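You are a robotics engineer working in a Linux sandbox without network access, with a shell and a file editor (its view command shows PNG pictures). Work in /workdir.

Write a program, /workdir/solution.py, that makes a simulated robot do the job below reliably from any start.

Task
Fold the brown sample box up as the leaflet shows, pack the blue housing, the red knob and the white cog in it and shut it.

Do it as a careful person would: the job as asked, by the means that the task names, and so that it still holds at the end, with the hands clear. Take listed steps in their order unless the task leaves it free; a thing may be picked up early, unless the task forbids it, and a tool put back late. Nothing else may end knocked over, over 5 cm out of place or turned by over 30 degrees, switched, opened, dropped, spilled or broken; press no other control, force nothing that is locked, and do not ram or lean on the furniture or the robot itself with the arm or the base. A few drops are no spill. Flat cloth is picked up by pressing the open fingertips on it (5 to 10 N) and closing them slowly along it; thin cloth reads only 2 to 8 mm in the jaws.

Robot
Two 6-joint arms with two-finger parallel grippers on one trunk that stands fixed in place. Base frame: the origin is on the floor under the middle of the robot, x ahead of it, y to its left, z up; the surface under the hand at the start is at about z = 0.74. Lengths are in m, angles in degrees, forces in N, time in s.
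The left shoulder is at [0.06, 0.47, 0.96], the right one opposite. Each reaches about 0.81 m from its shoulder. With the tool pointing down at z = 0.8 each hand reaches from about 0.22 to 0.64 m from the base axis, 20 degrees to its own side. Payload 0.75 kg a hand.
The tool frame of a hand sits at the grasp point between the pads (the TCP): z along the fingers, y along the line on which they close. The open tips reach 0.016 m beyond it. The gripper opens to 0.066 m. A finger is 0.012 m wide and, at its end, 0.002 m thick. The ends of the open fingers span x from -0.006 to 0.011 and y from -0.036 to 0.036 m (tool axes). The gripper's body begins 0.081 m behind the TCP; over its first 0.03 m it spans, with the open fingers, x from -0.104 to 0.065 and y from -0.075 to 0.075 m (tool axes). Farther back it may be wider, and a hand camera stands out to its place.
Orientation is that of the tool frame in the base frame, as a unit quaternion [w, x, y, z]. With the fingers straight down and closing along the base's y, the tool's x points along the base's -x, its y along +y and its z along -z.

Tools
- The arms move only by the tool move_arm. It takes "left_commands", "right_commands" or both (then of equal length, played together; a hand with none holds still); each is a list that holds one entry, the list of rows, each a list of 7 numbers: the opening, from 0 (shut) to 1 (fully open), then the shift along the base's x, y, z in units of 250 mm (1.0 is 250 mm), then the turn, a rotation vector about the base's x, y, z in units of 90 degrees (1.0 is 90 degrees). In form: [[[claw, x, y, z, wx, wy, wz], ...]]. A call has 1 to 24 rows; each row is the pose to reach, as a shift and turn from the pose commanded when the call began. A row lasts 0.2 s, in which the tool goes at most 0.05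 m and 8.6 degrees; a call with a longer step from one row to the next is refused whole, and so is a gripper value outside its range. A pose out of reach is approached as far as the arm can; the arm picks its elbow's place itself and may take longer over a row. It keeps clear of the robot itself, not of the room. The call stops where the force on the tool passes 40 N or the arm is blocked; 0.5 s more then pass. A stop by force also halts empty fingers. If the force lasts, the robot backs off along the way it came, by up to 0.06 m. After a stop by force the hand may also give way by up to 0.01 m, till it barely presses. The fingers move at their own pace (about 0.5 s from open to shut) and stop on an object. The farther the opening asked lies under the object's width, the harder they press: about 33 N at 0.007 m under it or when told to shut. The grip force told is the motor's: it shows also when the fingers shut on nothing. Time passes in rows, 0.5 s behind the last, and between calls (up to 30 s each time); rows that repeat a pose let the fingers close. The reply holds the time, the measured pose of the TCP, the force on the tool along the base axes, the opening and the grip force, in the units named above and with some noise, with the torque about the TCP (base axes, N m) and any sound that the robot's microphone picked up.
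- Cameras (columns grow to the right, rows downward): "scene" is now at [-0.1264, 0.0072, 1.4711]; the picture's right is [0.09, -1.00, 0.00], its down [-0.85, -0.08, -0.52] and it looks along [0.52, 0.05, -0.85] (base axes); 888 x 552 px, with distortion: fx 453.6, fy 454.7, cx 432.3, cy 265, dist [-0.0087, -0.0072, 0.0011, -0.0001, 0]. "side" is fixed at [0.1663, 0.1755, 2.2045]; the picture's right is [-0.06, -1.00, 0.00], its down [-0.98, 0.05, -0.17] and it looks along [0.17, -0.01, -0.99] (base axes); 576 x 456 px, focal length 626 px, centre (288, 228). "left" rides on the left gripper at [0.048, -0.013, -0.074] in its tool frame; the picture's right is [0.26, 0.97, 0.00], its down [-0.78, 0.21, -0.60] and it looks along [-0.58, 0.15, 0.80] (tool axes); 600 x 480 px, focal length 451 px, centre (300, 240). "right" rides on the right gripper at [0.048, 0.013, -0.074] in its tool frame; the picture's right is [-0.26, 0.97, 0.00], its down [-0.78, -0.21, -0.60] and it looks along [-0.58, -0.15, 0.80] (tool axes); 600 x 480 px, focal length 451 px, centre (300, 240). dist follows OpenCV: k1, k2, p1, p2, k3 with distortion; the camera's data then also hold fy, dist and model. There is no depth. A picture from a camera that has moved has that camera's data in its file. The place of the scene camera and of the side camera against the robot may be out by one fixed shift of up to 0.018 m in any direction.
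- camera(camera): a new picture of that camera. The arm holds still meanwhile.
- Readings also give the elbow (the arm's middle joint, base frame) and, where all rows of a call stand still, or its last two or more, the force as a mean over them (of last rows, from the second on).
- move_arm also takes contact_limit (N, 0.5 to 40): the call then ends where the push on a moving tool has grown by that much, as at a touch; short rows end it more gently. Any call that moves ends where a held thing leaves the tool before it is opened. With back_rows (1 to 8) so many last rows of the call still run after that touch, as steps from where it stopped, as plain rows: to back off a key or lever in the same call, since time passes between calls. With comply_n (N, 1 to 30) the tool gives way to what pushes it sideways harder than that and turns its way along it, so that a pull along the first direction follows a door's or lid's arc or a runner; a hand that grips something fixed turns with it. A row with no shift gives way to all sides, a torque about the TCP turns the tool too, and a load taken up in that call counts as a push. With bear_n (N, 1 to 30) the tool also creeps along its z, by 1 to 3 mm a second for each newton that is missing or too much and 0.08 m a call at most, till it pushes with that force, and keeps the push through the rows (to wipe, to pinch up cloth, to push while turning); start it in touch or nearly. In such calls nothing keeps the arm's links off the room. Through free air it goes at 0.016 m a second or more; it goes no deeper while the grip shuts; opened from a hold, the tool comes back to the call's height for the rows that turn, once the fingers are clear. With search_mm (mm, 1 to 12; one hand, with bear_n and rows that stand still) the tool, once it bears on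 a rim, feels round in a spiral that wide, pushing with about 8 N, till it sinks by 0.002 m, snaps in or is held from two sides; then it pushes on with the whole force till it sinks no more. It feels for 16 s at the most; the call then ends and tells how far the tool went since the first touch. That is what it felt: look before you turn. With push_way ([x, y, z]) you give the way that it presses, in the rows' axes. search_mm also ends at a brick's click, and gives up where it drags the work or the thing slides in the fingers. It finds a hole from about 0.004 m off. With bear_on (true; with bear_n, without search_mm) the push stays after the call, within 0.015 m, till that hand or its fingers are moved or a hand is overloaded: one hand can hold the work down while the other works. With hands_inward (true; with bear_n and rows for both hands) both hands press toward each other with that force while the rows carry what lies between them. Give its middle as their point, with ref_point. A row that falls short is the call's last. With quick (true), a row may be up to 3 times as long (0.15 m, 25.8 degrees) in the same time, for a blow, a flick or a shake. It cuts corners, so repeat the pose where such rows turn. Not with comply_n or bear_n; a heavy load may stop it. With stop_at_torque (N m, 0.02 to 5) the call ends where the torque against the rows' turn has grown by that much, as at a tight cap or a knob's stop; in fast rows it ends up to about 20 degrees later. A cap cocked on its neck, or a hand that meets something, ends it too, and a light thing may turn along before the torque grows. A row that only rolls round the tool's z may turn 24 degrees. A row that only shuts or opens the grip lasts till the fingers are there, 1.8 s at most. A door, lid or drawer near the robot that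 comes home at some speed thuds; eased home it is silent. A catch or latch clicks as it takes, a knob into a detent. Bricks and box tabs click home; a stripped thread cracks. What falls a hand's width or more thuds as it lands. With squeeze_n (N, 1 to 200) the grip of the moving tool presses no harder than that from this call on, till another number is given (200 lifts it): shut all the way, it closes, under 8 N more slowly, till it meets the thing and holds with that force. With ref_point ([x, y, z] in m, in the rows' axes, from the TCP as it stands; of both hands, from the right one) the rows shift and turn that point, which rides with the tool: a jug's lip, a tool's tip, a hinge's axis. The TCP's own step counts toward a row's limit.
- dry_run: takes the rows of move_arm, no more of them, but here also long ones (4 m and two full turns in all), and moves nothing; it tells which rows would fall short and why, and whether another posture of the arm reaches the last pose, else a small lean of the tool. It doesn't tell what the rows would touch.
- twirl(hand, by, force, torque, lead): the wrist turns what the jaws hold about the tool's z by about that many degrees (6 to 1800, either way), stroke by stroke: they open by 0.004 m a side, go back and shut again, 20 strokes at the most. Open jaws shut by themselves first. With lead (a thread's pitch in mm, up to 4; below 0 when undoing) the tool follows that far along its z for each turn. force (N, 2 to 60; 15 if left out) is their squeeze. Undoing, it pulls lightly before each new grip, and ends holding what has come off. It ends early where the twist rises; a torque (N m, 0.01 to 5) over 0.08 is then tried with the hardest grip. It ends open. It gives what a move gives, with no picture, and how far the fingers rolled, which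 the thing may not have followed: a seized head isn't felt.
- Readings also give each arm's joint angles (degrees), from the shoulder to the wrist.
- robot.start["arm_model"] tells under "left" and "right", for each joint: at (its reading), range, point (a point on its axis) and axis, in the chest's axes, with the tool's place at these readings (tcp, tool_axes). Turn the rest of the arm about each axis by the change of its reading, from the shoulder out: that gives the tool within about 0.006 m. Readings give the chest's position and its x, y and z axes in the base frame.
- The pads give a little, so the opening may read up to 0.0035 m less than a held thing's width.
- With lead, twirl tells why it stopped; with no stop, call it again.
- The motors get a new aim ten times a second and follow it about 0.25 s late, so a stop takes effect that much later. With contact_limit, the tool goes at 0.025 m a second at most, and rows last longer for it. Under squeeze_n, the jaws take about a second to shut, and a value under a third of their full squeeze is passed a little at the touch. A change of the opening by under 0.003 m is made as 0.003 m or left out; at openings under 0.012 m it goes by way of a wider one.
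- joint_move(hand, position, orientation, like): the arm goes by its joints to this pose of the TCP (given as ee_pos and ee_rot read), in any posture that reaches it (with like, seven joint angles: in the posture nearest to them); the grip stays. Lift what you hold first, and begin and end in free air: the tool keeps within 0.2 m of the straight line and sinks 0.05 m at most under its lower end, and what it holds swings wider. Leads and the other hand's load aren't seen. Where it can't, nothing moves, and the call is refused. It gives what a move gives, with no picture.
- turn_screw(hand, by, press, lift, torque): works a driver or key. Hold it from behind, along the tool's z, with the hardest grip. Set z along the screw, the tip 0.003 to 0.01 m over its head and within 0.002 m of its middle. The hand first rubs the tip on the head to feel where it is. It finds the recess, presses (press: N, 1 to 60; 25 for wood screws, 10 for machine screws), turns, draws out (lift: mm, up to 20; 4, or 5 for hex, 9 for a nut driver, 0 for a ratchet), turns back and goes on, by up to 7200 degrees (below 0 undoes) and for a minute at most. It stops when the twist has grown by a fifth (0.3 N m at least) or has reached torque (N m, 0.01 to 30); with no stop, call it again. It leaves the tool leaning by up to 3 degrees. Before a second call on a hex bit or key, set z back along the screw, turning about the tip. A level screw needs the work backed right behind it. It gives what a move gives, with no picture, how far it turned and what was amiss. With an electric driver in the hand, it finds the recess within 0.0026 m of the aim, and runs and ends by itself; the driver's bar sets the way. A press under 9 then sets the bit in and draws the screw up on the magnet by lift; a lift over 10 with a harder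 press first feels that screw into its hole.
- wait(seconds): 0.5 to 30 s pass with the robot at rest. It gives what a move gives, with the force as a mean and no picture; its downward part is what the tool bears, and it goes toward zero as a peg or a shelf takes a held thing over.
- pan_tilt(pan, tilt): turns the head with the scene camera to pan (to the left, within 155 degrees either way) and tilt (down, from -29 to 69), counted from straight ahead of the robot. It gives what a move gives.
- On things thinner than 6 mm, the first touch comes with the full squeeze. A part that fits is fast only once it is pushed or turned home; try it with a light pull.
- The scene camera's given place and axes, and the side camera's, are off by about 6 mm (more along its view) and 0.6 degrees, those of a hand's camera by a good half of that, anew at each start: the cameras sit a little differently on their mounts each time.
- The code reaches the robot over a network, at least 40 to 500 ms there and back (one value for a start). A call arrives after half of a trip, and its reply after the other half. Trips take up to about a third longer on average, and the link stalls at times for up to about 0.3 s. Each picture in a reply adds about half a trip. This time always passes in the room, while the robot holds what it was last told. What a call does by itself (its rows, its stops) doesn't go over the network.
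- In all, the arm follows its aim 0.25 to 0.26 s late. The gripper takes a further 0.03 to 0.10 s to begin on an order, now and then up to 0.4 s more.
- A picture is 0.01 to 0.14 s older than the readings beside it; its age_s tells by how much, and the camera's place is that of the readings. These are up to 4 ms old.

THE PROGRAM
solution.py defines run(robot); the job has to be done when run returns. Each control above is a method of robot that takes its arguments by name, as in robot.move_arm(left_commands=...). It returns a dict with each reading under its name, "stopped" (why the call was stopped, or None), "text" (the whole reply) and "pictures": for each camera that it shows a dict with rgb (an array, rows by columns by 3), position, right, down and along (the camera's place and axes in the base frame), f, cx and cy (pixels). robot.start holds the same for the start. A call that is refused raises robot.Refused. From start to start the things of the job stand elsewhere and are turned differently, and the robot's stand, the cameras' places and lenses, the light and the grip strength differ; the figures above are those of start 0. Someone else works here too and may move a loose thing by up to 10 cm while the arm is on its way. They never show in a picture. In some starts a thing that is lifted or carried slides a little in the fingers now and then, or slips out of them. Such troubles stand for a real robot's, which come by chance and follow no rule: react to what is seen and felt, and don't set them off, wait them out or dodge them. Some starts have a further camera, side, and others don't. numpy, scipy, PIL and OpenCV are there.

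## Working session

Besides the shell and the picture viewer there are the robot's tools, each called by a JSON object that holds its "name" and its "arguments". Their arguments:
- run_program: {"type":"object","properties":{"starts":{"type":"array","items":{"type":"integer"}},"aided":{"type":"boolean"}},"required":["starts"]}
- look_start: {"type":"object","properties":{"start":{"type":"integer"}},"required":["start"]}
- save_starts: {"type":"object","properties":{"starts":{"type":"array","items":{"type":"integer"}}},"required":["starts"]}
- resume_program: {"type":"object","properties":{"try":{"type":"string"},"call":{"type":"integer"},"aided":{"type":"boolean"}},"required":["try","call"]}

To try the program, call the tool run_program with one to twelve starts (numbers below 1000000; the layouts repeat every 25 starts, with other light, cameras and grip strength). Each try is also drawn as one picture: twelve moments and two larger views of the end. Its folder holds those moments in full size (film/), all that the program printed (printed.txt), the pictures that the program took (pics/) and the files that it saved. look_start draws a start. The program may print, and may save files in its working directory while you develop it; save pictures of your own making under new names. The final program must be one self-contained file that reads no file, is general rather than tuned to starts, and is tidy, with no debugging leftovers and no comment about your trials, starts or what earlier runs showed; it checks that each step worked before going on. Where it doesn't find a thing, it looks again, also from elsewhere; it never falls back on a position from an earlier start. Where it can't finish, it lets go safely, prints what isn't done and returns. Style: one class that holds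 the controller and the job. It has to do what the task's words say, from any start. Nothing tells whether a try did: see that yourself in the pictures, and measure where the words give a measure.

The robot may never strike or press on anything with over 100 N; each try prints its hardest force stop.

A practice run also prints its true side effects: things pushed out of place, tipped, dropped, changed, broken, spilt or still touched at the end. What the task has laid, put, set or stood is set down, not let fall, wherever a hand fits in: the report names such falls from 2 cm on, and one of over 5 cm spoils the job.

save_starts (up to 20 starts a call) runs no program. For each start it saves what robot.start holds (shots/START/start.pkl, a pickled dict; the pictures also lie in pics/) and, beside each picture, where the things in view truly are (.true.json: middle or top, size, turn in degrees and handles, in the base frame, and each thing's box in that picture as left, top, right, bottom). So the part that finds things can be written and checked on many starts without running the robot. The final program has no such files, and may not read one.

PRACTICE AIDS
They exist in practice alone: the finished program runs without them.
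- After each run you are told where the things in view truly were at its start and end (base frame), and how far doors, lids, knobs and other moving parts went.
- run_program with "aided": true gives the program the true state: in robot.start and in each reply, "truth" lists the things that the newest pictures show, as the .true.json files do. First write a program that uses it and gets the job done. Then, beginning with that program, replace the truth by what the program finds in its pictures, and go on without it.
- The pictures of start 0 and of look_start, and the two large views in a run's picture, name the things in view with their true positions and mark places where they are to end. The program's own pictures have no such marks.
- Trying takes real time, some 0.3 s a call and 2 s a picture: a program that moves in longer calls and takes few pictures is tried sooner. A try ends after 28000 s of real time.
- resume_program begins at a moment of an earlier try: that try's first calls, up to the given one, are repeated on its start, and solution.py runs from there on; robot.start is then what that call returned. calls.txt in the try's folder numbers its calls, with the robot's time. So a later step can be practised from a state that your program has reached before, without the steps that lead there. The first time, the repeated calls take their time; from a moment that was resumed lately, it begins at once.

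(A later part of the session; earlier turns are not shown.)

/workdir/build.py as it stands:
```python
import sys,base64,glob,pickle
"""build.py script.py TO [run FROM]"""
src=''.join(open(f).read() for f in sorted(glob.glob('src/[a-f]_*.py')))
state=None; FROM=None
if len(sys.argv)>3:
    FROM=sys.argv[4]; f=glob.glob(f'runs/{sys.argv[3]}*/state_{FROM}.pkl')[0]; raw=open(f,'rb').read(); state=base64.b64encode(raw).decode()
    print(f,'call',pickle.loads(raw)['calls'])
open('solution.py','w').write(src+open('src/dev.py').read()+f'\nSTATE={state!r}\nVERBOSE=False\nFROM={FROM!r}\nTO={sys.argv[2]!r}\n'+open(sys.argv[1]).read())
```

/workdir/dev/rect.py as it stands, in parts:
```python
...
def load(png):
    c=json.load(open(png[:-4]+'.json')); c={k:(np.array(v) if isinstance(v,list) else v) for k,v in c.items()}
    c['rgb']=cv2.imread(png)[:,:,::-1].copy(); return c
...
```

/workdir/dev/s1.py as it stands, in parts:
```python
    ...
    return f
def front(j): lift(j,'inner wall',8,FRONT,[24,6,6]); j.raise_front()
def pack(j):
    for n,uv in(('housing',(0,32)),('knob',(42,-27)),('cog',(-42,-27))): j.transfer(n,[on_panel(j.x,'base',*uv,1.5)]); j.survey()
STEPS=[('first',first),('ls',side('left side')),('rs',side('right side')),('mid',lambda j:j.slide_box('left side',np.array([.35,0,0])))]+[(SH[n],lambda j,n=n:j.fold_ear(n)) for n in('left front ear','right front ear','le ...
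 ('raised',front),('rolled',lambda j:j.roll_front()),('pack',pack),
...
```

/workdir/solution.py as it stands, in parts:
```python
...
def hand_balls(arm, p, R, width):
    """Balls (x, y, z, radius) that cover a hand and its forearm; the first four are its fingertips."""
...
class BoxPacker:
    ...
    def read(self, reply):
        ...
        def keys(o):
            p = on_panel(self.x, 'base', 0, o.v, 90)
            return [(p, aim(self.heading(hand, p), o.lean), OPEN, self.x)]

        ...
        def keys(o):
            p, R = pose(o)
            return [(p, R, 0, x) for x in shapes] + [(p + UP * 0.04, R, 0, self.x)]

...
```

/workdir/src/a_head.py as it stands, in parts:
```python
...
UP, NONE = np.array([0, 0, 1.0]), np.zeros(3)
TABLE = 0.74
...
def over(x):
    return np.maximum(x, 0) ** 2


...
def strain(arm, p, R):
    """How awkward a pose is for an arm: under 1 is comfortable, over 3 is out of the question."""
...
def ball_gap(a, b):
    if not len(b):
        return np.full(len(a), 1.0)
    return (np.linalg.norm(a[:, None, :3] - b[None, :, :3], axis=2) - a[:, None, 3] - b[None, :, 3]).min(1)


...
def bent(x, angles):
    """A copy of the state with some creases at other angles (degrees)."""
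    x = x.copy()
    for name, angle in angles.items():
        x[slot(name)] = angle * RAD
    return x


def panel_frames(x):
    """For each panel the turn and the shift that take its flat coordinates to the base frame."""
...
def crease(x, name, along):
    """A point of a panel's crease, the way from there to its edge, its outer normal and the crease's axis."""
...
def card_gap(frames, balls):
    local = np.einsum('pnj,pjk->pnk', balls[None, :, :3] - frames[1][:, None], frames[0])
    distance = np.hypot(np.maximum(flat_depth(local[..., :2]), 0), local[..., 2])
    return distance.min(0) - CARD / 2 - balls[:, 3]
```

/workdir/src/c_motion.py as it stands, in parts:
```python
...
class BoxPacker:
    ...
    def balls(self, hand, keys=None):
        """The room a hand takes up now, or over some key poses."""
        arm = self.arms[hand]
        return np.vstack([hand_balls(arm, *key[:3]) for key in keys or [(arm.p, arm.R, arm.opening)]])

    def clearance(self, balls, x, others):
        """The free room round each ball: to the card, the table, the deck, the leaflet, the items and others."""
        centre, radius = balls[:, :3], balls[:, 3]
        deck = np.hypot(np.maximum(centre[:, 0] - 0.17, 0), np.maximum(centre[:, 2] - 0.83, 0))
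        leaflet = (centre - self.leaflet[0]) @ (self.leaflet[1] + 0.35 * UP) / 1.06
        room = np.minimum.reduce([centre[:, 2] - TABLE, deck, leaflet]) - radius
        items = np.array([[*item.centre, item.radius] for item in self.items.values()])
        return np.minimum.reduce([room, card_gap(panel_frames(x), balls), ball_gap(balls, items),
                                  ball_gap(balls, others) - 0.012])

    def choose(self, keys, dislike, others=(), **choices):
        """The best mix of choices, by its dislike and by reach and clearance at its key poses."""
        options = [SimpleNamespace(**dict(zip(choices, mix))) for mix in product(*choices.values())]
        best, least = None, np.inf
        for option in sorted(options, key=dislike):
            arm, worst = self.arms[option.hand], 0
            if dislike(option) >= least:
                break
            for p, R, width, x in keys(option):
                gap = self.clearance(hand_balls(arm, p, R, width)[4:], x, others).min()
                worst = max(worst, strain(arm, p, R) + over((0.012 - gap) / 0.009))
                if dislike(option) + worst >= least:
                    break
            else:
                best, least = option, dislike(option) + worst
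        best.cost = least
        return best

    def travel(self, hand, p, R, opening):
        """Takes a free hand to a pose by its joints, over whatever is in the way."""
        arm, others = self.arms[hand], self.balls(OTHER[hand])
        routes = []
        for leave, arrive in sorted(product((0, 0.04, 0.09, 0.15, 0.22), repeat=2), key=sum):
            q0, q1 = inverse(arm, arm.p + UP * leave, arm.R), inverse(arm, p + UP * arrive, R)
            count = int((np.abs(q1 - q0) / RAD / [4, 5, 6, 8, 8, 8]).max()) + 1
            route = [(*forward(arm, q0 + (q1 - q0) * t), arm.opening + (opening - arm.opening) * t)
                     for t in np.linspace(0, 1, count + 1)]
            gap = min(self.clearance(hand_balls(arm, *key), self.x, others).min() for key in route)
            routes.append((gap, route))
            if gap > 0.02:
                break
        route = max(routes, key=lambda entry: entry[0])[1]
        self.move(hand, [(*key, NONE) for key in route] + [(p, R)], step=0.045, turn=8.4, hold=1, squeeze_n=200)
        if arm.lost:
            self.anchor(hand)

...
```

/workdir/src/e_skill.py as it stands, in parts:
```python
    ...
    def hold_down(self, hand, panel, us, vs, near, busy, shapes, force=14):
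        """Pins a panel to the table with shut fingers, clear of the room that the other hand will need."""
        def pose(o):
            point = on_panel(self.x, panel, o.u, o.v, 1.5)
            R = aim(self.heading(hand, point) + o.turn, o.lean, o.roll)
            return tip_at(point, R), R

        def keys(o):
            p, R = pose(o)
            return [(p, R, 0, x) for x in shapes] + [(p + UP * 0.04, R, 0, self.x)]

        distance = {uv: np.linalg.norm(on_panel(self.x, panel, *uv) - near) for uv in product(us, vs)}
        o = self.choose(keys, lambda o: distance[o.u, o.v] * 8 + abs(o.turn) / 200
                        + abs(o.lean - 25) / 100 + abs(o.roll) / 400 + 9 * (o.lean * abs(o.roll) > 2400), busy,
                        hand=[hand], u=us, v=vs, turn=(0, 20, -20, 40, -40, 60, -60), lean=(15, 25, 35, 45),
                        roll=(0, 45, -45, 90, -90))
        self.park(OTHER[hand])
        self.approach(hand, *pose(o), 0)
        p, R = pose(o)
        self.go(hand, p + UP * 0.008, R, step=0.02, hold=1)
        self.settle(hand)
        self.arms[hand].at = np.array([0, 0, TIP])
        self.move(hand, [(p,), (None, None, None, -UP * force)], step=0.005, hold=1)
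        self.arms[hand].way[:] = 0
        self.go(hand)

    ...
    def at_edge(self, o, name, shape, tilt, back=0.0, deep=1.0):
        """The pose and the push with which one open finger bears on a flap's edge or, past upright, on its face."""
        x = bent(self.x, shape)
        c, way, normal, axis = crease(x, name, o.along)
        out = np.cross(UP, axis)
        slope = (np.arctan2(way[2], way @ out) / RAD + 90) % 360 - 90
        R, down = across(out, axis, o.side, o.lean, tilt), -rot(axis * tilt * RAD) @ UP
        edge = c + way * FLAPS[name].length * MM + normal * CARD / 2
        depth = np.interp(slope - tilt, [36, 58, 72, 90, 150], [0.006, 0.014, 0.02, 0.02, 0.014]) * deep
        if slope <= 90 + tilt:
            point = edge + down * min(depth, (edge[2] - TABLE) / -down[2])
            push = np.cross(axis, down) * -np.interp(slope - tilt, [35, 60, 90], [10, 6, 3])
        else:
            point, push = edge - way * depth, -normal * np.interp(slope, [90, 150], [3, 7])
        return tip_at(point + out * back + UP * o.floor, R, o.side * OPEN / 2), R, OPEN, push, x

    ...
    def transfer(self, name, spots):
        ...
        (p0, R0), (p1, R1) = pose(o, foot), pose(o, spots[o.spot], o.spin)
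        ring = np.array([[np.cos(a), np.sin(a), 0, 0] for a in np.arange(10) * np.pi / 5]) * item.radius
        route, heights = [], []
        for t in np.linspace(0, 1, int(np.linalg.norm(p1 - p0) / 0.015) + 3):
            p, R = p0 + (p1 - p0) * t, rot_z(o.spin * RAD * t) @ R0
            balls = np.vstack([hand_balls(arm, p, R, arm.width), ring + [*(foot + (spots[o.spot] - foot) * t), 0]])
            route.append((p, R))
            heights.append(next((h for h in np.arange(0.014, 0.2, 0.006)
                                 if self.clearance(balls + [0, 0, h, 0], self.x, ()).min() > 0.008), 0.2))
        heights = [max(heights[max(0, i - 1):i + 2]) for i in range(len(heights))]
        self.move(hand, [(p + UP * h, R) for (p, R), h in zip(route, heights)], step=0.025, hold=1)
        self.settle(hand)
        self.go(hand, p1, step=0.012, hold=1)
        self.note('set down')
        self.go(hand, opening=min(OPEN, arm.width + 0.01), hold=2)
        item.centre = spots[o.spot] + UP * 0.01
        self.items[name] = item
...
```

{"name": "resume_program", "arguments": {"try": "039_start4", "call": 120, "aided": true}}

```text
start 4: the program ran to its end; ended at 284 s after 25 calls; force stops 0; side effects: sample box is still touched; picture: runs/040_start4/film.png
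truly, at the start (base frame, m): brown sample box middle [0.435, -0.02, 0.741], turned -2.0 degrees; blue housing middle [0.62, 0.39, 0.75], turned 100.0 degrees; brown sample box inside top [0.435, -0.019, 0.743], turned -2.0 degrees; red knob middle [0.516, -0.27, 0.75], turned -91.0 degrees; white cog middle [0.295, -0.218, 0.75], turned -129.0 degrees; brown sample box left back ear middle [0.321, 0.091, 0.741], turned to 0.0 degrees (shut 90.0, open 0.0); brown sample box left lid wing middle [0.335, 0.198, 0.741], turned to 0.0 degrees (shut 90.0, open 0.0); brown sample box back wall middle [0.438, 0.088, 0.741], turned to -0.0 degrees (shut 90.0, open 0.0); brown sample box left side middle [0.317, -0.016, 0.741], turned to 0.0 degrees (shut 90.0, open 0.0); brown sample box lid middle [0.442, 0.191, 0.741], turned to 0.0 degrees (shut 90.0, open 0.0); brown sample box left front ear middle [0.313, -0.124, 0.741], turned to -0.0 degrees (shut 90.0, open 0.0); brown sample box front wall middle [0.431, -0.129, 0.741], turned to -0.0 degrees (shut 90.0, open 0.0); brown sample box wall top middle [0.43, -0.158, 0.741], turned to -0.0 degrees (shut 90.0, open 0.0); brown sample box inner wall middle [0.429, -0.188, 0.741], turned to -0.0 degrees (shut 90.0, open 0.0); brown sample box lid flap middle [0.446, 0.289, 0.741], turned to 0.0 degrees (shut 90.0, open 0.0); brown sample box right back ear middle [0.556, 0.083, 0.741], turned to 0.0 degrees (shut 90.0, open 0.0)
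truly, at the end (base frame, m): brown sample box middle [0.357, -0.005, 0.741], turned -2.0 degrees; blue housing middle [0.62, 0.39, 0.75], turned 100.0 degrees; brown sample box inside top [0.357, -0.004, 0.743], turned -2.0 degrees; red knob middle [0.562, -0.378, 0.75], turned -60.0 degrees; white cog middle [0.499, -0.439, 0.75], turned -128.0 degrees; brown sample box left front ear middle [0.257, -0.109, 0.768], turned to -0.0 degrees (shut 90.0, open 0.0); brown sample box right side middle [0.454, -0.009, 0.768], turned to 79.7 degrees (shut 90.0, open 0.0); brown sample box front wall middle [0.353, -0.113, 0.742], turned to 0.0 degrees (shut 90.0, open 0.0); brown sample box left side middle [0.261, -0.001, 0.768], turned to 79.0 degrees (shut 90.0, open 0.0); brown sample box back wall middle [0.362, 0.103, 0.742], turned to 0.0 degrees (shut 90.0, open 0.0); brown sample box wall top middle [0.352, -0.143, 0.742], turned to 0.0 degrees (shut 90.0, open 0.0); brown sample box inner wall middle [0.351, -0.173, 0.742], turned to 0.0 degrees (shut 90.0, open 0.0); brown sample box right back ear middle [0.459, 0.098, 0.767], turned to -1.3 degrees (shut 90.0, open 0.0); brown sample box right front ear middle [0.45, -0.117, 0.767], turned to -1.3 degrees (shut 90.0, open 0.0); brown sample box left back ear middle [0.265, 0.106, 0.768], turned to -0.0 degrees (shut 90.0, open 0.0); brown sample box lid middle [0.366, 0.206, 0.742], turned to -0.0 degrees (shut 90.0, open 0.0)
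truly, parts that move: brown sample box left back ear turns from 90 (shut) to 0 (open) degrees: 0 at the start, 0 to 0 on the way, -0 at the end; brown sample box left lid wing turns from 90 (shut) to 0 (open) degrees: 0 at the start, 0 to 0 on the way, 0 at the end; brown sample box back wall turns from 90 (shut) to 0 (open) degrees: -0 at the start, -0 to -0 on the way, 0 at the end; brown sample box left side turns from 90 (shut) to 0 (open) degrees: 0 at the start, 0 to 79.3 on the way, 79 at the end; brown sample box lid turns from 90 (shut) to 0 (open) degrees: 0 at the start, 0 to 0 on the way, -0 at the end; brown sample box left front ear turns from 90 (shut) to 0 (open) degrees: -0 at the start, -0 to -0 on the way, -0 at the end; brown sample box front wall turns from 90 (shut) to 0 (open) degrees: -0 at the start, -0 to -0 on the way, 0 at the end; brown sample box wall top turns from 90 (shut) to 0 (open) degrees: -0 at the start, -0 to -0 on the way, 0 at the end
[133] == mid @357,-5,-2
    right side=1 lean=-10 cost=2.87 0s
RuntimeError('the right hand was stopped: out of reach') [('<lambda>', 1058), ('fold_ear', 770), ('go', 462), ('move', 459)]
[145] fail l:e0,0,0 F5,-6,10 w0 r:e0,0,0 F1,2,4 w37 @357,-5,-2
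```

```bash
cd /workdir && python3 - <<'EOF'
import pickle,re
L=pickle.load(open('runs/040_start4/log.pkl','rb'))
for l in L[-6:]: print(l['call'],l.get('right_joint angles'),l.get('right_ee_pos'),[x for x in l['text'].split('\n') if 'reach' in x])
EOF
```

```text
140 [11.7, -16.2, 0.0, 128.1, 0.7, 66.9, -3.1] [0.3105, -0.4161, 0.9532] []
141 [67.4, 26.1, 0.0, 101.1, -15.2, 57.8, -13.7] [0.2588, -0.1081, 0.8276] []
142 [67.8, 25.2, 0.0, 101.5, -15.5, 58.8, -12.6] [0.2564, -0.1107, 0.833] []
143 [67.8, 25.7, 0.0, 100.7, -15.1, 58.5, -13.6] [0.2567, -0.1052, 0.8322] []
144 None None []
145 [67.9, 31.8, 0.0, 102.4, -16.6, 51.1, -10.8] [0.2553, -0.1073, 0.7799] ["right hand out of reach, approached as far as the arm can: row 4 (row 4: the arm would meet the robot's body; short by 0.009 m and 0.0 degrees)"]
```

```bash
cd /workdir && cat > /tmp/t.py <<'EOF'
exec(open('solution.py').read())
L=pickle.load(open('runs/040_start4/log.pkl','rb')); l=L[-1]
arm=SimpleNamespace(sign=1,shoulder=np.array([.06,-.47,.96])); q=l['right_ee_rot']; R=Rotation.from_quat([*q[1:],q[0]]).as_matrix(); p=np.array(l['right_ee_pos'])
b=hand_balls(arm,p,R,.036); deck=np.hypot(np.maximum(b[:,0]-.17,0),np.maximum(b[:,2]-.83,0))-b[:,3]; i=deck.argmin(); print(R,i,b[i]*1e3,deck[i]*1e3)
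print(l['text'][:900])
EOF
python3 /tmp/t.py; python3 -c "
import pickle
s=pickle.load(open('/workdir/shots/4/start.pkl','rb')); print(s.keys()); print(s['text'][:1500])"
```

```text
[[-0.02 -0.98  0.18]
 [-0.99 -0.01 -0.15]
 [ 0.15 -0.18 -0.97]] 16 [177.02 -81.4  856.08  14.  ] 13.011995725007672
time_s: 283.6
left_ee_pos: [0.3585, -0.0025, 0.7578]
left_ee_rot: [0.205, 0.738, 0.607, -0.214]
left_force: [5.3, -6.3, 9.6]
left_moment: [0.01, 0.2, -0.2]
left_gripper_width: 0.0
left_finger_force: 25.9
left_joint angles: [49.1, 45.8, 0.0, 87.0, 50.2, 32.9, -91.8]
left_elbow: [0.228, 0.2758, 1.127]
right_ee_pos: [0.2553, -0.1073, 0.7799]
right_ee_rot: [0.011, -0.701, 0.703, -0.117]
right_force: [1.3, 2.0, 4.4]
right_moment: [-0.24, 0.13, -0.09]
right_gripper_width: 0.0373
right_finger_force: 0.0
right_joint angles: [67.9, 31.8, 0.0, 102.4, -16.6, 51.1, -10.8]
right_elbow: [0.1389, -0.277, 1.183]
right hand out of reach, approached as far as the arm can: row 4 (row 4: the arm would meet the robot's body; short by 0.009 m and 0.0 degrees)
right joints allow a turn about the tool's z of: [0.0, -140.0]
chest position: [-0.0001, 0.0001, 0.9601]
chest axes: [[1.0, 0.0, 0.0001], [0.0, 1.0, 0.0
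dict_keys(['stopped', 'text', 'time_s', 'left_ee_pos', 'left_ee_rot', 'left_force', 'left_moment', 'left_gripper_width', 'left_finger_force', 'left_joint angles', 'left_elbow', 'right_ee_pos', 'right_ee_rot', 'right_force', 'right_moment', 'right_gripper_width', 'right_finger_force', 'right_joint angles', 'right_elbow', 'chest position', 'chest axes', 'head pan, tilt', 'pictures', 'arm_model'])
time_s: 0.0
left_ee_pos: [0.3341, 0.1108, 0.9798]
left_ee_rot: [-0.006, 0.002, 1.0, 0.006]
left_force: [0.7, 0.0, 0.7]
left_moment: [0.02, 0.02, 0.01]
left_gripper_width: 0.0661
left_finger_force: 0.0
left_joint angles: [52.6, 19.9, 0.0, 78.2, 0.1, 82.9, 52.3]
left_elbow: [0.156, 0.3439, 1.2219]
right_ee_pos: [0.3266, -0.1319, 1.0275]
right_ee_rot: [-0.006, -0.003, 1.0, -0.006]
right_force: [-0.4, 0.0, 0.3]
right_moment: [0.01, -0.02, 0.0]
right_gripper_width: 0.0661
right_finger_force: 0.1
right_joint angles: [51.7, 14.8, 0.0, 76.7, 0.1, 89.5, 51.4]
right_elbow: [0.1429, -0.365, 1.2348]
chest position: [-0.0, 0.0001, 0.9601]
chest axes: [[1.0, 0.0, 0.0], [0.0, 1.0, 0.0], [0.0, 0.0, 1.0]]
head pan, tilt: [3.4, 55.3]
```

```bash
cd /workdir && python3 - <<'EOF'
s=open('src/c_motion.py').read()
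a=s.index("    def clearance"); b=s.index("    def choose")
s=s[:a]+'''    def room(self, balls, others=()):
        """The free room round each ball: to the table, the deck, the leaflet, the items and other balls."""
        centre, radius = balls[:, :3], balls[:, 3]
        deck = np.hypot(np.maximum(centre[:, 0] - 0.17, 0), np.maximum(centre[:, 2] - 0.83, 0)) - 0.014
        leaflet = (centre - self.leaflet[0]) @ (self.leaflet[1] + 0.35 * UP) / 1.06
        items = np.array([[*item.centre, item.radius] for item in self.items.values()])
        return np.minimum.reduce([centre[:, 2] - TABLE - radius, deck - radius, leaflet - radius,
                                  ball_gap(balls, items), ball_gap(balls, others) - 0.012])

    def clearance(self, balls, others=()):
        return min(self.room(balls, others).min(), card_gap(panel_frames(self.x), balls).min())

'''+s[b:]
s=s.replace("""                gap = self.clearance(hand_balls(arm, p, R, width)[4:], x, others).min()
                worst = max(worst, strain(arm, p, R) + over((0.012 - gap) / 0.009))
""","""                balls = hand_balls(arm, p, R, width)[4:]
                card = card_gap(panel_frames(x), balls)
                gaps = np.array([self.room(balls, others).min(), card[6:].min(), card[:6].min() + touching])
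                worst = max(worst, strain(arm, p, R) + over((0.012 - gaps) / 0.009).sum())
""").replace("def choose(self, keys, dislike, others=(), **choices):","def choose(self, keys, dislike, others=(), touching=0.016, **choices):")
s=s.replace("self.clearance(hand_balls(arm, *key), self.x, others).min() for key","self.clearance(hand_balls(arm, *key), others) for key")
open('src/c_motion.py','w').write(s)
s=open('src/e_skill.py').read()
s=s.replace("self.clearance(balls + [0, 0, h, 0], self.x, ()).min() > 0.008","self.clearance(balls + [0, 0, h, 0]) > 0.008")
s=s.replace("> 2400), busy,","> 2400), busy, 0.004,")
s=s.replace("""            x = bent(self.x, shape)
            c, way, normal, _ = crease(x, name, -106""","""            x = bent(self.x, {**shape, side: 85})
            c, way, normal, _ = crease(x, name, -106""")
open('src/e_skill.py','w').write(s)
EOF
sed -i 's/np.array(\[.35,0,0\])/np.array([.365,0,0])/' dev/s1.py; python3 build.py dev/s1.py shut && python3 dev/fake.py 4 | cut -c1-130 | tail -n +22; python3 build.py dev/s1.py rolled 040 mid
```

```text
    left u=-10 v=40 turn=0 lean=25 roll=-45 cost=1.4 2s
== rs 144.20000000000002
slide_box left side
    right alon=0 side=1 lean=0 shar=1 cost=0.181 0s
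== mid 155.8
fold_ear left front ear
    right side=-1 lean=10 cost=0.968 0s
    left u=0 v=60 turn=-40 lean=45 roll=-45 cost=1.08 1s
== lfe 180.8
fold_ear right front ear
    right side=-1 lean=-10 cost=2.35 0s
    left u=0 v=0 turn=20 lean=25 roll=45 cost=0.35 0s
== rfe 206.60000000000002
fold_ear left back ear
    left side=1 lean=10 cost=0.968 0s
    right u=0 v=-60 turn=40 lean=45 roll=45 cost=1.08 1s
== lbe 231.60000000000002
fold_ear right back ear
    left side=1 lean=-10 cost=2.35 0s
    right u=0 v=-0 turn=-20 lean=25 roll=-45 cost=0.38 0s
== rbe 257.40000000000003
prise inner wall
    right alon=0 side=-1 floo=0 lean=8 ramp=-12 cost=0.0814 0s
    left u=30 v=-20 turn=0 lean=25 roll=0 cost=1.09 0s
raise_front
sweep inner wall
    right alon=0 side=-1 floo=0 lean=8 ramp=-45 tilt=-45 cost=0.0949 0s
    left u=0 v=35 turn=-40 lean=25 roll=-45 cost=1.84 1s
== raised 300.0
roll_front
    right alon=0 side=-1 lean=0 cost=0.0691 0s
    left u=0 v=35 turn=-40 lean=25 roll=-45 cost=0.587 0s
== rolled 325.20000000000005
transfer housing
    left spot=0 turn=0 spin=0 lean=20 cost=27.9 0s
transfer knob
    right spot=0 turn=0 spin=60 lean=10 cost=0.474 0s
transfer cog
    right spot=0 turn=0 spin=0 lean=0 cost=0.0704 0s
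== pack 378.0
prise left lid wing
    left alon=235 side=-1 floo=0 lean=8 ramp=-7 cost=3.78 0s
    right u=30 v=150 turn=0 lean=35 roll=0 cost=7.39 2s
sweep left lid wing
    left alon=235 side=-1 floo=0 lean=8 ramp=-7 tilt=0 cost=2.65 1s
    right u=-30 v=150 turn=40 lean=45 roll=-45 cost=21 3s
== lw 429.8
prise right lid wing
    left alon=235 side=1 floo=0 lean=-8 ramp=-12 cost=0.117 0s
    right u=-30 v=150 turn=-20 lean=35 roll=45 cost=5.35 2s
sweep right lid wing
    left alon=235 side=1 floo=0 lean=-8 ramp=-14 tilt=0 cost=0.118 0s
    right u=-30 v=174 turn=-20 lean=45 roll=0 cost=6.28 2s
== rw 481.40000000000003
prise lid flap
    left alon=0 side=1 floo=0 lean=-8 ramp=-12 cost=0.0555 0s
    right u=-45 v=150 turn=-20 lean=35 roll=45 cost=4.74 1s
sweep lid flap
    left alon=0 side=1 floo=0 lean=-8 ramp=-14 tilt=-15 cost=0.0597 0s
    right u=-45 v=150 turn=-20 lean=35 roll=45 cost=4.74 2s
== fl 529.2
raise_lid
    left alon=0 side=1 lean=0 cost=0.317 0s
    right u=0 v=-25 turn=-20 lean=15 roll=0 cost=0.777 1s
== up 548.2
shut_lid
    left turn=0 roll=-45 cost=0.351 0s
    right u=0 v=-25 turn=20 lean=15 roll=90 cost=0.494 0s
== shut 573.6
runs/040_start4/state_mid.pkl call 133
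```

{"name": "resume_program", "arguments": {"try": "040_start4", "call": 133, "aided": true}}

```text
start 4: the program ran to its end; ended at 602 s after 178 calls; force stops 0; side effects: none; picture: runs/041_start4/film.png
truly, at the start (base frame, m): brown sample box middle [0.435, -0.02, 0.741], turned -2.0 degrees; blue housing middle [0.62, 0.39, 0.75], turned 100.0 degrees; brown sample box inside top [0.435, -0.019, 0.743], turned -2.0 degrees; red knob middle [0.516, -0.27, 0.75], turned -91.0 degrees; white cog middle [0.295, -0.218, 0.75], turned -129.0 degrees; brown sample box left back ear middle [0.321, 0.091, 0.741], turned to 0.0 degrees (shut 90.0, open 0.0); brown sample box left lid wing middle [0.335, 0.198, 0.741], turned to 0.0 degrees (shut 90.0, open 0.0); brown sample box back wall middle [0.438, 0.088, 0.741], turned to -0.0 degrees (shut 90.0, open 0.0); brown sample box left side middle [0.317, -0.016, 0.741], turned to 0.0 degrees (shut 90.0, open 0.0); brown sample box lid middle [0.442, 0.191, 0.741], turned to 0.0 degrees (shut 90.0, open 0.0); brown sample box left front ear middle [0.313, -0.124, 0.741], turned to -0.0 degrees (shut 90.0, open 0.0); brown sample box front wall middle [0.431, -0.129, 0.741], turned to -0.0 degrees (shut 90.0, open 0.0); brown sample box wall top middle [0.43, -0.158, 0.741], turned to -0.0 degrees (shut 90.0, open 0.0); brown sample box inner wall middle [0.429, -0.188, 0.741], turned to -0.0 degrees (shut 90.0, open 0.0); brown sample box lid flap middle [0.446, 0.289, 0.741], turned to 0.0 degrees (shut 90.0, open 0.0); brown sample box right back ear middle [0.556, 0.083, 0.741], turned to 0.0 degrees (shut 90.0, open 0.0)
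truly, at the end (base frame, m): brown sample box middle [0.364, -0.004, 0.742], turned -1.0 degrees; blue housing middle [0.62, 0.39, 0.75], turned 100.0 degrees; brown sample box inside top [0.364, -0.002, 0.743], turned -1.0 degrees; red knob middle [0.562, -0.378, 0.75], turned -60.0 degrees; white cog middle [0.499, -0.439, 0.75], turned -128.0 degrees; brown sample box lid flap middle [0.368, 0.306, 0.742], turned to 0.0 degrees (shut 90.0, open 0.0); brown sample box left lid wing middle [0.259, 0.212, 0.742], turned to 0.0 degrees (shut 90.0, open 0.0); brown sample box lid middle [0.367, 0.207, 0.742], turned to -0.0 degrees (shut 90.0, open 0.0); brown sample box inner wall middle [0.362, -0.171, 0.743], turned to 0.2 degrees (shut 90.0, open 0.0); brown sample box right lid wing middle [0.474, 0.209, 0.742], turned to 0.0 degrees (shut 90.0, open 0.0); brown sample box wall top middle [0.362, -0.142, 0.742], turned to 0.1 degrees (shut 90.0, open 0.0); spacer tube middle [0.325, -0.757, 0.828], turned -90.0 degrees; brown sample box front wall middle [0.363, -0.112, 0.742], turned to 0.9 degrees (shut 90.0, open 0.0); brown sample box left front ear middle [0.295, -0.087, 0.773], turned to 79.3 degrees (shut 90.0, open 0.0); brown sample box left back ear middle [0.297, 0.08, 0.773], turned to 79.9 degrees (shut 90.0, open 0.0); brown sample box back wall middle [0.366, 0.104, 0.742], turned to 0.0 degrees (shut 90.0, open 0.0)
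truly, parts that move: brown sample box left back ear turns from 90 (shut) to 0 (open) degrees: 0 at the start, 0 to 139.5 on the way, 79.9 at the end; brown sample box left lid wing turns from 90 (shut) to 0 (open) degrees: 0 at the start, 0 to 0 on the way, 0 at the end; brown sample box back wall turns from 90 (shut) to 0 (open) degrees: -0 at the start, -0 to -0 on the way, 0 at the end; brown sample box left side turns from 90 (shut) to 0 (open) degrees: 0 at the start, 0 to 84.9 on the way, 79.6 at the end; brown sample box lid turns from 90 (shut) to 0 (open) degrees: 0 at the start, 0 to 0 on the way, -0 at the end; brown sample box left front ear turns from 90 (shut) to 0 (open) degrees: -0 at the start, -0.7 to 136.4 on the way, 79.3 at the end; brown sample box front wall turns from 90 (shut) to 0 (open) degrees: -0 at the start, -0 to 1 on the way, 0.9 at the end; brown sample box wall top turns from 90 (shut) to 0 (open) degrees: -0 at the start, -0.5 to 0.1 on the way, 0.1 at the end
[150] clamped l:e0,0,0 F3,-3,9 w0 r:e1,0,-2 F-2,-4,4 w2 ls=85 @357,-5,-2
[151] peak l:e0,0,0 F3,-3,10 w0 r:e3,-2,-1 F-3,-11,3 w2 lfe=136 @357,-5,-2
[160] == lfe ls=79 lfe=79 @357,-5,-2
[176] clamped l:e0,-1,2 F3,-5,14 w0 r:e-0,-0,1 F-3,-2,5 w2 rs=82 rfe=-4 @357,-5,-2
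[177] peak l:e0,-1,2 F3,-5,14 w0 r:e-3,0,2 F-6,-7,11 w2 rs=79 rfe=138 @357,-5,-2
[185] == rfe rs=80 rfe=79 @358,-5,-2
[202] clamped l:e1,-2,1 F2,-4,-0 w2 r:e1,-1,-0 F-2,-1,15 w0 ls=85 rfe=76 @364,-5,-1
[203] peak l:e1,-5,2 F-2,6,0 w2 r:e1,-1,-0 F-2,-0,15 w0 lbe=139 @364,-5,-1
[211] == lbe ls=80 lbe=80 @364,-5,-1
    left side=1 lean=-10 cost=2.98 0s
[228] clamped l:e-0,1,-0 F7,-7,-0 w2 r:e-0,-3,-0 F-2,-2,20 w0 rs=84 @364,-4,-1
[229] peak l:e2,2,3 F5,-0,14 w2 r:e-0,-3,-0 F-3,-2,20 w0 rs=76 rbe=139 @364,-4,-1
[237] == rbe rs=81 rbe=79 @364,-4,-1
[258] prised l:e1,-0,2 F6,-4,19 w0 r:e-5,14,6 F0,-0,-7 w66 @364,-4,-1
[264] lift @364,-4,-1
[278] prised l:e-0,-0,3 F1,1,20 w0 r:e-7,17,6 F0,1,-7 w66 @364,-4,-1
[284] lift @364,-4,-1
[305] prised l:e2,-4,3 F5,-2,23 w0 r:e-9,18,8 F2,2,-6 w66 @364,-4,-1
[311] lift @364,-4,-1
RuntimeError('no lift') [('run', 1035), ('script', 1067), ('front', 1059), ('lift', 1053)]
[311] fail @364,-4,-1
```

```bash
cd /workdir && sed -i "s/lift(j,'inner wall',8,FRONT,\[24,6,6\])/lift(j,'inner wall',14,FRONT,[10,7,22])/" dev/s1.py && python3 build.py dev/s1.py rolled 041 rbe
```

```text
runs/041_start4/state_rbe.pkl call 237
```

{"name": "resume_program", "arguments": {"try": "041_start4", "call": 237, "aided": true}}

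```text
start 4: the program ran to its end; ended at 615 s after 66 calls; force stops 0; side effects: sample box is still touched; picture: runs/042_start4/film.png
truly, at the start (base frame, m): brown sample box middle [0.435, -0.02, 0.741], turned -2.0 degrees; blue housing middle [0.62, 0.39, 0.75], turned 100.0 degrees; brown sample box inside top [0.435, -0.019, 0.743], turned -2.0 degrees; red knob middle [0.516, -0.27, 0.75], turned -91.0 degrees; white cog middle [0.295, -0.218, 0.75], turned -129.0 degrees; brown sample box left back ear middle [0.321, 0.091, 0.741], turned to 0.0 degrees (shut 90.0, open 0.0); brown sample box left lid wing middle [0.335, 0.198, 0.741], turned to 0.0 degrees (shut 90.0, open 0.0); brown sample box back wall middle [0.438, 0.088, 0.741], turned to -0.0 degrees (shut 90.0, open 0.0); brown sample box left side middle [0.317, -0.016, 0.741], turned to 0.0 degrees (shut 90.0, open 0.0); brown sample box lid middle [0.442, 0.191, 0.741], turned to 0.0 degrees (shut 90.0, open 0.0); brown sample box left front ear middle [0.313, -0.124, 0.741], turned to -0.0 degrees (shut 90.0, open 0.0); brown sample box front wall middle [0.431, -0.129, 0.741], turned to -0.0 degrees (shut 90.0, open 0.0); brown sample box wall top middle [0.43, -0.158, 0.741], turned to -0.0 degrees (shut 90.0, open 0.0); brown sample box inner wall middle [0.429, -0.188, 0.741], turned to -0.0 degrees (shut 90.0, open 0.0); brown sample box lid flap middle [0.446, 0.289, 0.741], turned to 0.0 degrees (shut 90.0, open 0.0); brown sample box right back ear middle [0.556, 0.083, 0.741], turned to 0.0 degrees (shut 90.0, open 0.0)
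truly, at the end (base frame, m): brown sample box middle [0.365, -0.004, 0.741], turned -1.0 degrees; blue housing middle [0.62, 0.39, 0.75], turned 100.0 degrees; brown sample box inside top [0.365, -0.002, 0.743], turned -1.0 degrees; red knob middle [0.562, -0.378, 0.75], turned -60.0 degrees; white cog middle [0.499, -0.439, 0.75], turned -128.0 degrees; brown sample box back wall middle [0.366, 0.104, 0.741], turned to 0.0 degrees (shut 90.0, open 0.0); brown sample box right back ear middle [0.433, 0.079, 0.772], turned to 79.4 degrees (shut 90.0, open 0.0); brown sample box left back ear middle [0.298, 0.08, 0.773], turned to 79.9 degrees (shut 90.0, open 0.0); brown sample box right side middle [0.461, -0.005, 0.768], turned to 80.6 degrees (shut 90.0, open 0.0); brown sample box left side middle [0.269, -0.003, 0.768], turned to 79.6 degrees (shut 90.0, open 0.0); brown sample box right front ear middle [0.432, -0.09, 0.772], turned to 76.4 degrees (shut 90.0, open 0.0); brown sample box left front ear middle [0.296, -0.087, 0.773], turned to 79.3 degrees (shut 90.0, open 0.0); brown sample box front wall middle [0.364, -0.112, 0.742], turned to 0.0 degrees (shut 90.0, open 0.0); brown sample box lid middle [0.367, 0.207, 0.741], turned to -0.0 degrees (shut 90.0, open 0.0); brown sample box wall top middle [0.364, -0.142, 0.742], turned to 13.8 degrees (shut 90.0, open 0.0); brown sample box right lid wing middle [0.474, 0.21, 0.742], turned to 0.0 degrees (shut 90.0, open 0.0)
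truly, parts that move: brown sample box left back ear turns from 90 (shut) to 0 (open) degrees: 0 at the start, 0 to 139.5 on the way, 79.9 at the end; brown sample box left lid wing turns from 90 (shut) to 0 (open) degrees: 0 at the start, 0 to 0 on the way, 0 at the end; brown sample box back wall turns from 90 (shut) to 0 (open) degrees: -0 at the start, -0 to -0 on the way, 0 at the end; brown sample box left side turns from 90 (shut) to 0 (open) degrees: 0 at the start, 0 to 84.9 on the way, 79.6 at the end; brown sample box lid turns from 90 (shut) to 0 (open) degrees: 0 at the start, 0 to 0 on the way, -0 at the end; brown sample box left front ear turns from 90 (shut) to 0 (open) degrees: -0 at the start, -0.7 to 136.4 on the way, 79.3 at the end; brown sample box front wall turns from 90 (shut) to 0 (open) degrees: -0 at the start, -0 to 0.2 on the way, 0 at the end; brown sample box wall top turns from 90 (shut) to 0 (open) degrees: -0 at the start, -0 to 13.9 on the way, 13.8 at the end
[257] prised l:e1,-1,2 F5,-4,18 w0 r:e-2,19,10 F1,-2,-6 w66 wt=12 @364,-4,-1
[263] lift @364,-4,-1
[284] peak l:e-1,2,2 F-1,3,21 w0 r:e0,-1,-6 F-7,-6,3 w66 wt=14 @365,-4,0
[292] == raised @365,-4,-1
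    right alon=0 side=1 lean=-20 cost=860 0s
RuntimeError('the right hand was stopped: out of reach') [('roll_front', 816), ('approach', 631), ('travel', 549), ('move', 459)]
[303] fail l:e0,0,0 F3,-1,14 w0 r:e0,0,0 F-4,-5,5 w63 @365,-4,-1
```

```bash
cd /workdir; ls; ls src dev; wc -l src/*.py; cat build.py; cat dev/s1.py
```

```text
build.py
dev
last.sh
pics
runs
shots
solution.py
src
src_v2_pinch
start0
v
dev:
base.py
c1.py
e1.py
e10.py
e11.py
e12.py
e2.py
e3.py
e4.py
e5.py
e6.py
e7.py
e8.py
e9.py
fake.py
fing.py
fitarm.py
fitk.py
flat.py
geo.py
handov.py
kin.py
kin2.py
lg.py
mont.py
p1.py
plot.py
rect.py
s1.py
show.py
top.py
vis1.py
x1.py
x2.py

src:
a_head.py
b_image.py
c_motion.py
d_see.py
dev.py
e_skill.py
  243 src/a_head.py
  124 src/b_image.py
  194 src/c_motion.py
   61 src/d_see.py
   58 src/dev.py
  357 src/e_skill.py
 1037 total
import sys,base64,glob,pickle
"""build.py script.py TO [run FROM]"""
src=''.join(open(f).read() for f in sorted(glob.glob('src/[a-f]_*.py')))
state=None; FROM=None
if len(sys.argv)>3:
    FROM=sys.argv[4]; f=glob.glob(f'runs/{sys.argv[3]}*/state_{FROM}.pkl')[0]; raw=open(f,'rb').read(); state=base64.b64encode(raw).decode()
    print(f,'call',pickle.loads(raw)['calls'])
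open('solution.py','w').write(src+open('src/dev.py').read()+f'\nSTATE={state!r}\nVERBOSE=False\nFROM={FROM!r}\nTO={sys.argv[2]!r}\n'+open(sys.argv[1]).read())
def first(j):
    j.truth(); j.robot.pan_tilt(pan=0,tilt=55); j.survey()
    for h in HANDS: j.calibrate(h); j.park(h)
    j.transfer('cog',[np.array([.5,-.44,TABLE])]); j.survey(); j.transfer('knob',[np.array([.56,-.38,TABLE])]); j.survey()
def gap(j,n):
    c,way,_,_=crease(j.x,n,0); return c[2]+way[2]*FLAPS[n].length*MM-TABLE-.0015
def lift(j,n,F,names=None,to=None):
    for k in (1,1.15,1.3):
        if gap(j,n)>.004: return
        j.prise(n,j.path(names or [n],to or [29]),F*k); j.survey(); j.note('lift')
    if gap(j,n)<.004: raise RuntimeError('no lift')
def fold(j,n,F,goal,dwell,**k): lift(j,n,F); j.sweep(n,j.path([n],[goal]),dwell,**k)
def side(n):
    def f(j):
        fold(j,n,17,138,10); j.survey(); n=='left side' and j.slide_box(n,np.array([.39,-.08,0]))
    return f
def front(j): lift(j,'inner wall',14,FRONT,[10,7,22]); j.raise_front()
def pack(j):
    for n,uv in(('housing',(0,32)),('knob',(42,-27)),('cog',(-42,-27))): j.transfer(n,[on_panel(j.x,'base',*uv,1.5)]); j.survey()
STEPS=[('first',first),('ls',side('left side')),('rs',side('right side')),('mid',lambda j:j.slide_box('left side',np.array([.365,0,0])))]+[(SH[n],lambda j,n=n:j.fold_ear(n)) for n in('left front ear','right front ear','left back ear','right back ear')]+[
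 ('raised',front),('rolled',lambda j:j.roll_front()),('pack',pack),
 ('lw',lambda j:fold(j,'left lid wing',17,165,20)),('rw',lambda j:fold(j,'right lid wing',17,165,20)),('fl',lambda j:fold(j,'lid flap',19,165,20,tilts=(-15,0,-25))),('up',lambda j:j.raise_lid()),('shut',lambda j:j.shut_lid())]
def script(j):
    tags=[t for t,_ in STEPS]; a=tags.index(FROM)+1 if FROM else 0
    for t,f in STEPS[a:tags.index(TO)+1]: f(j); j.survey(); j.mark(t)
```

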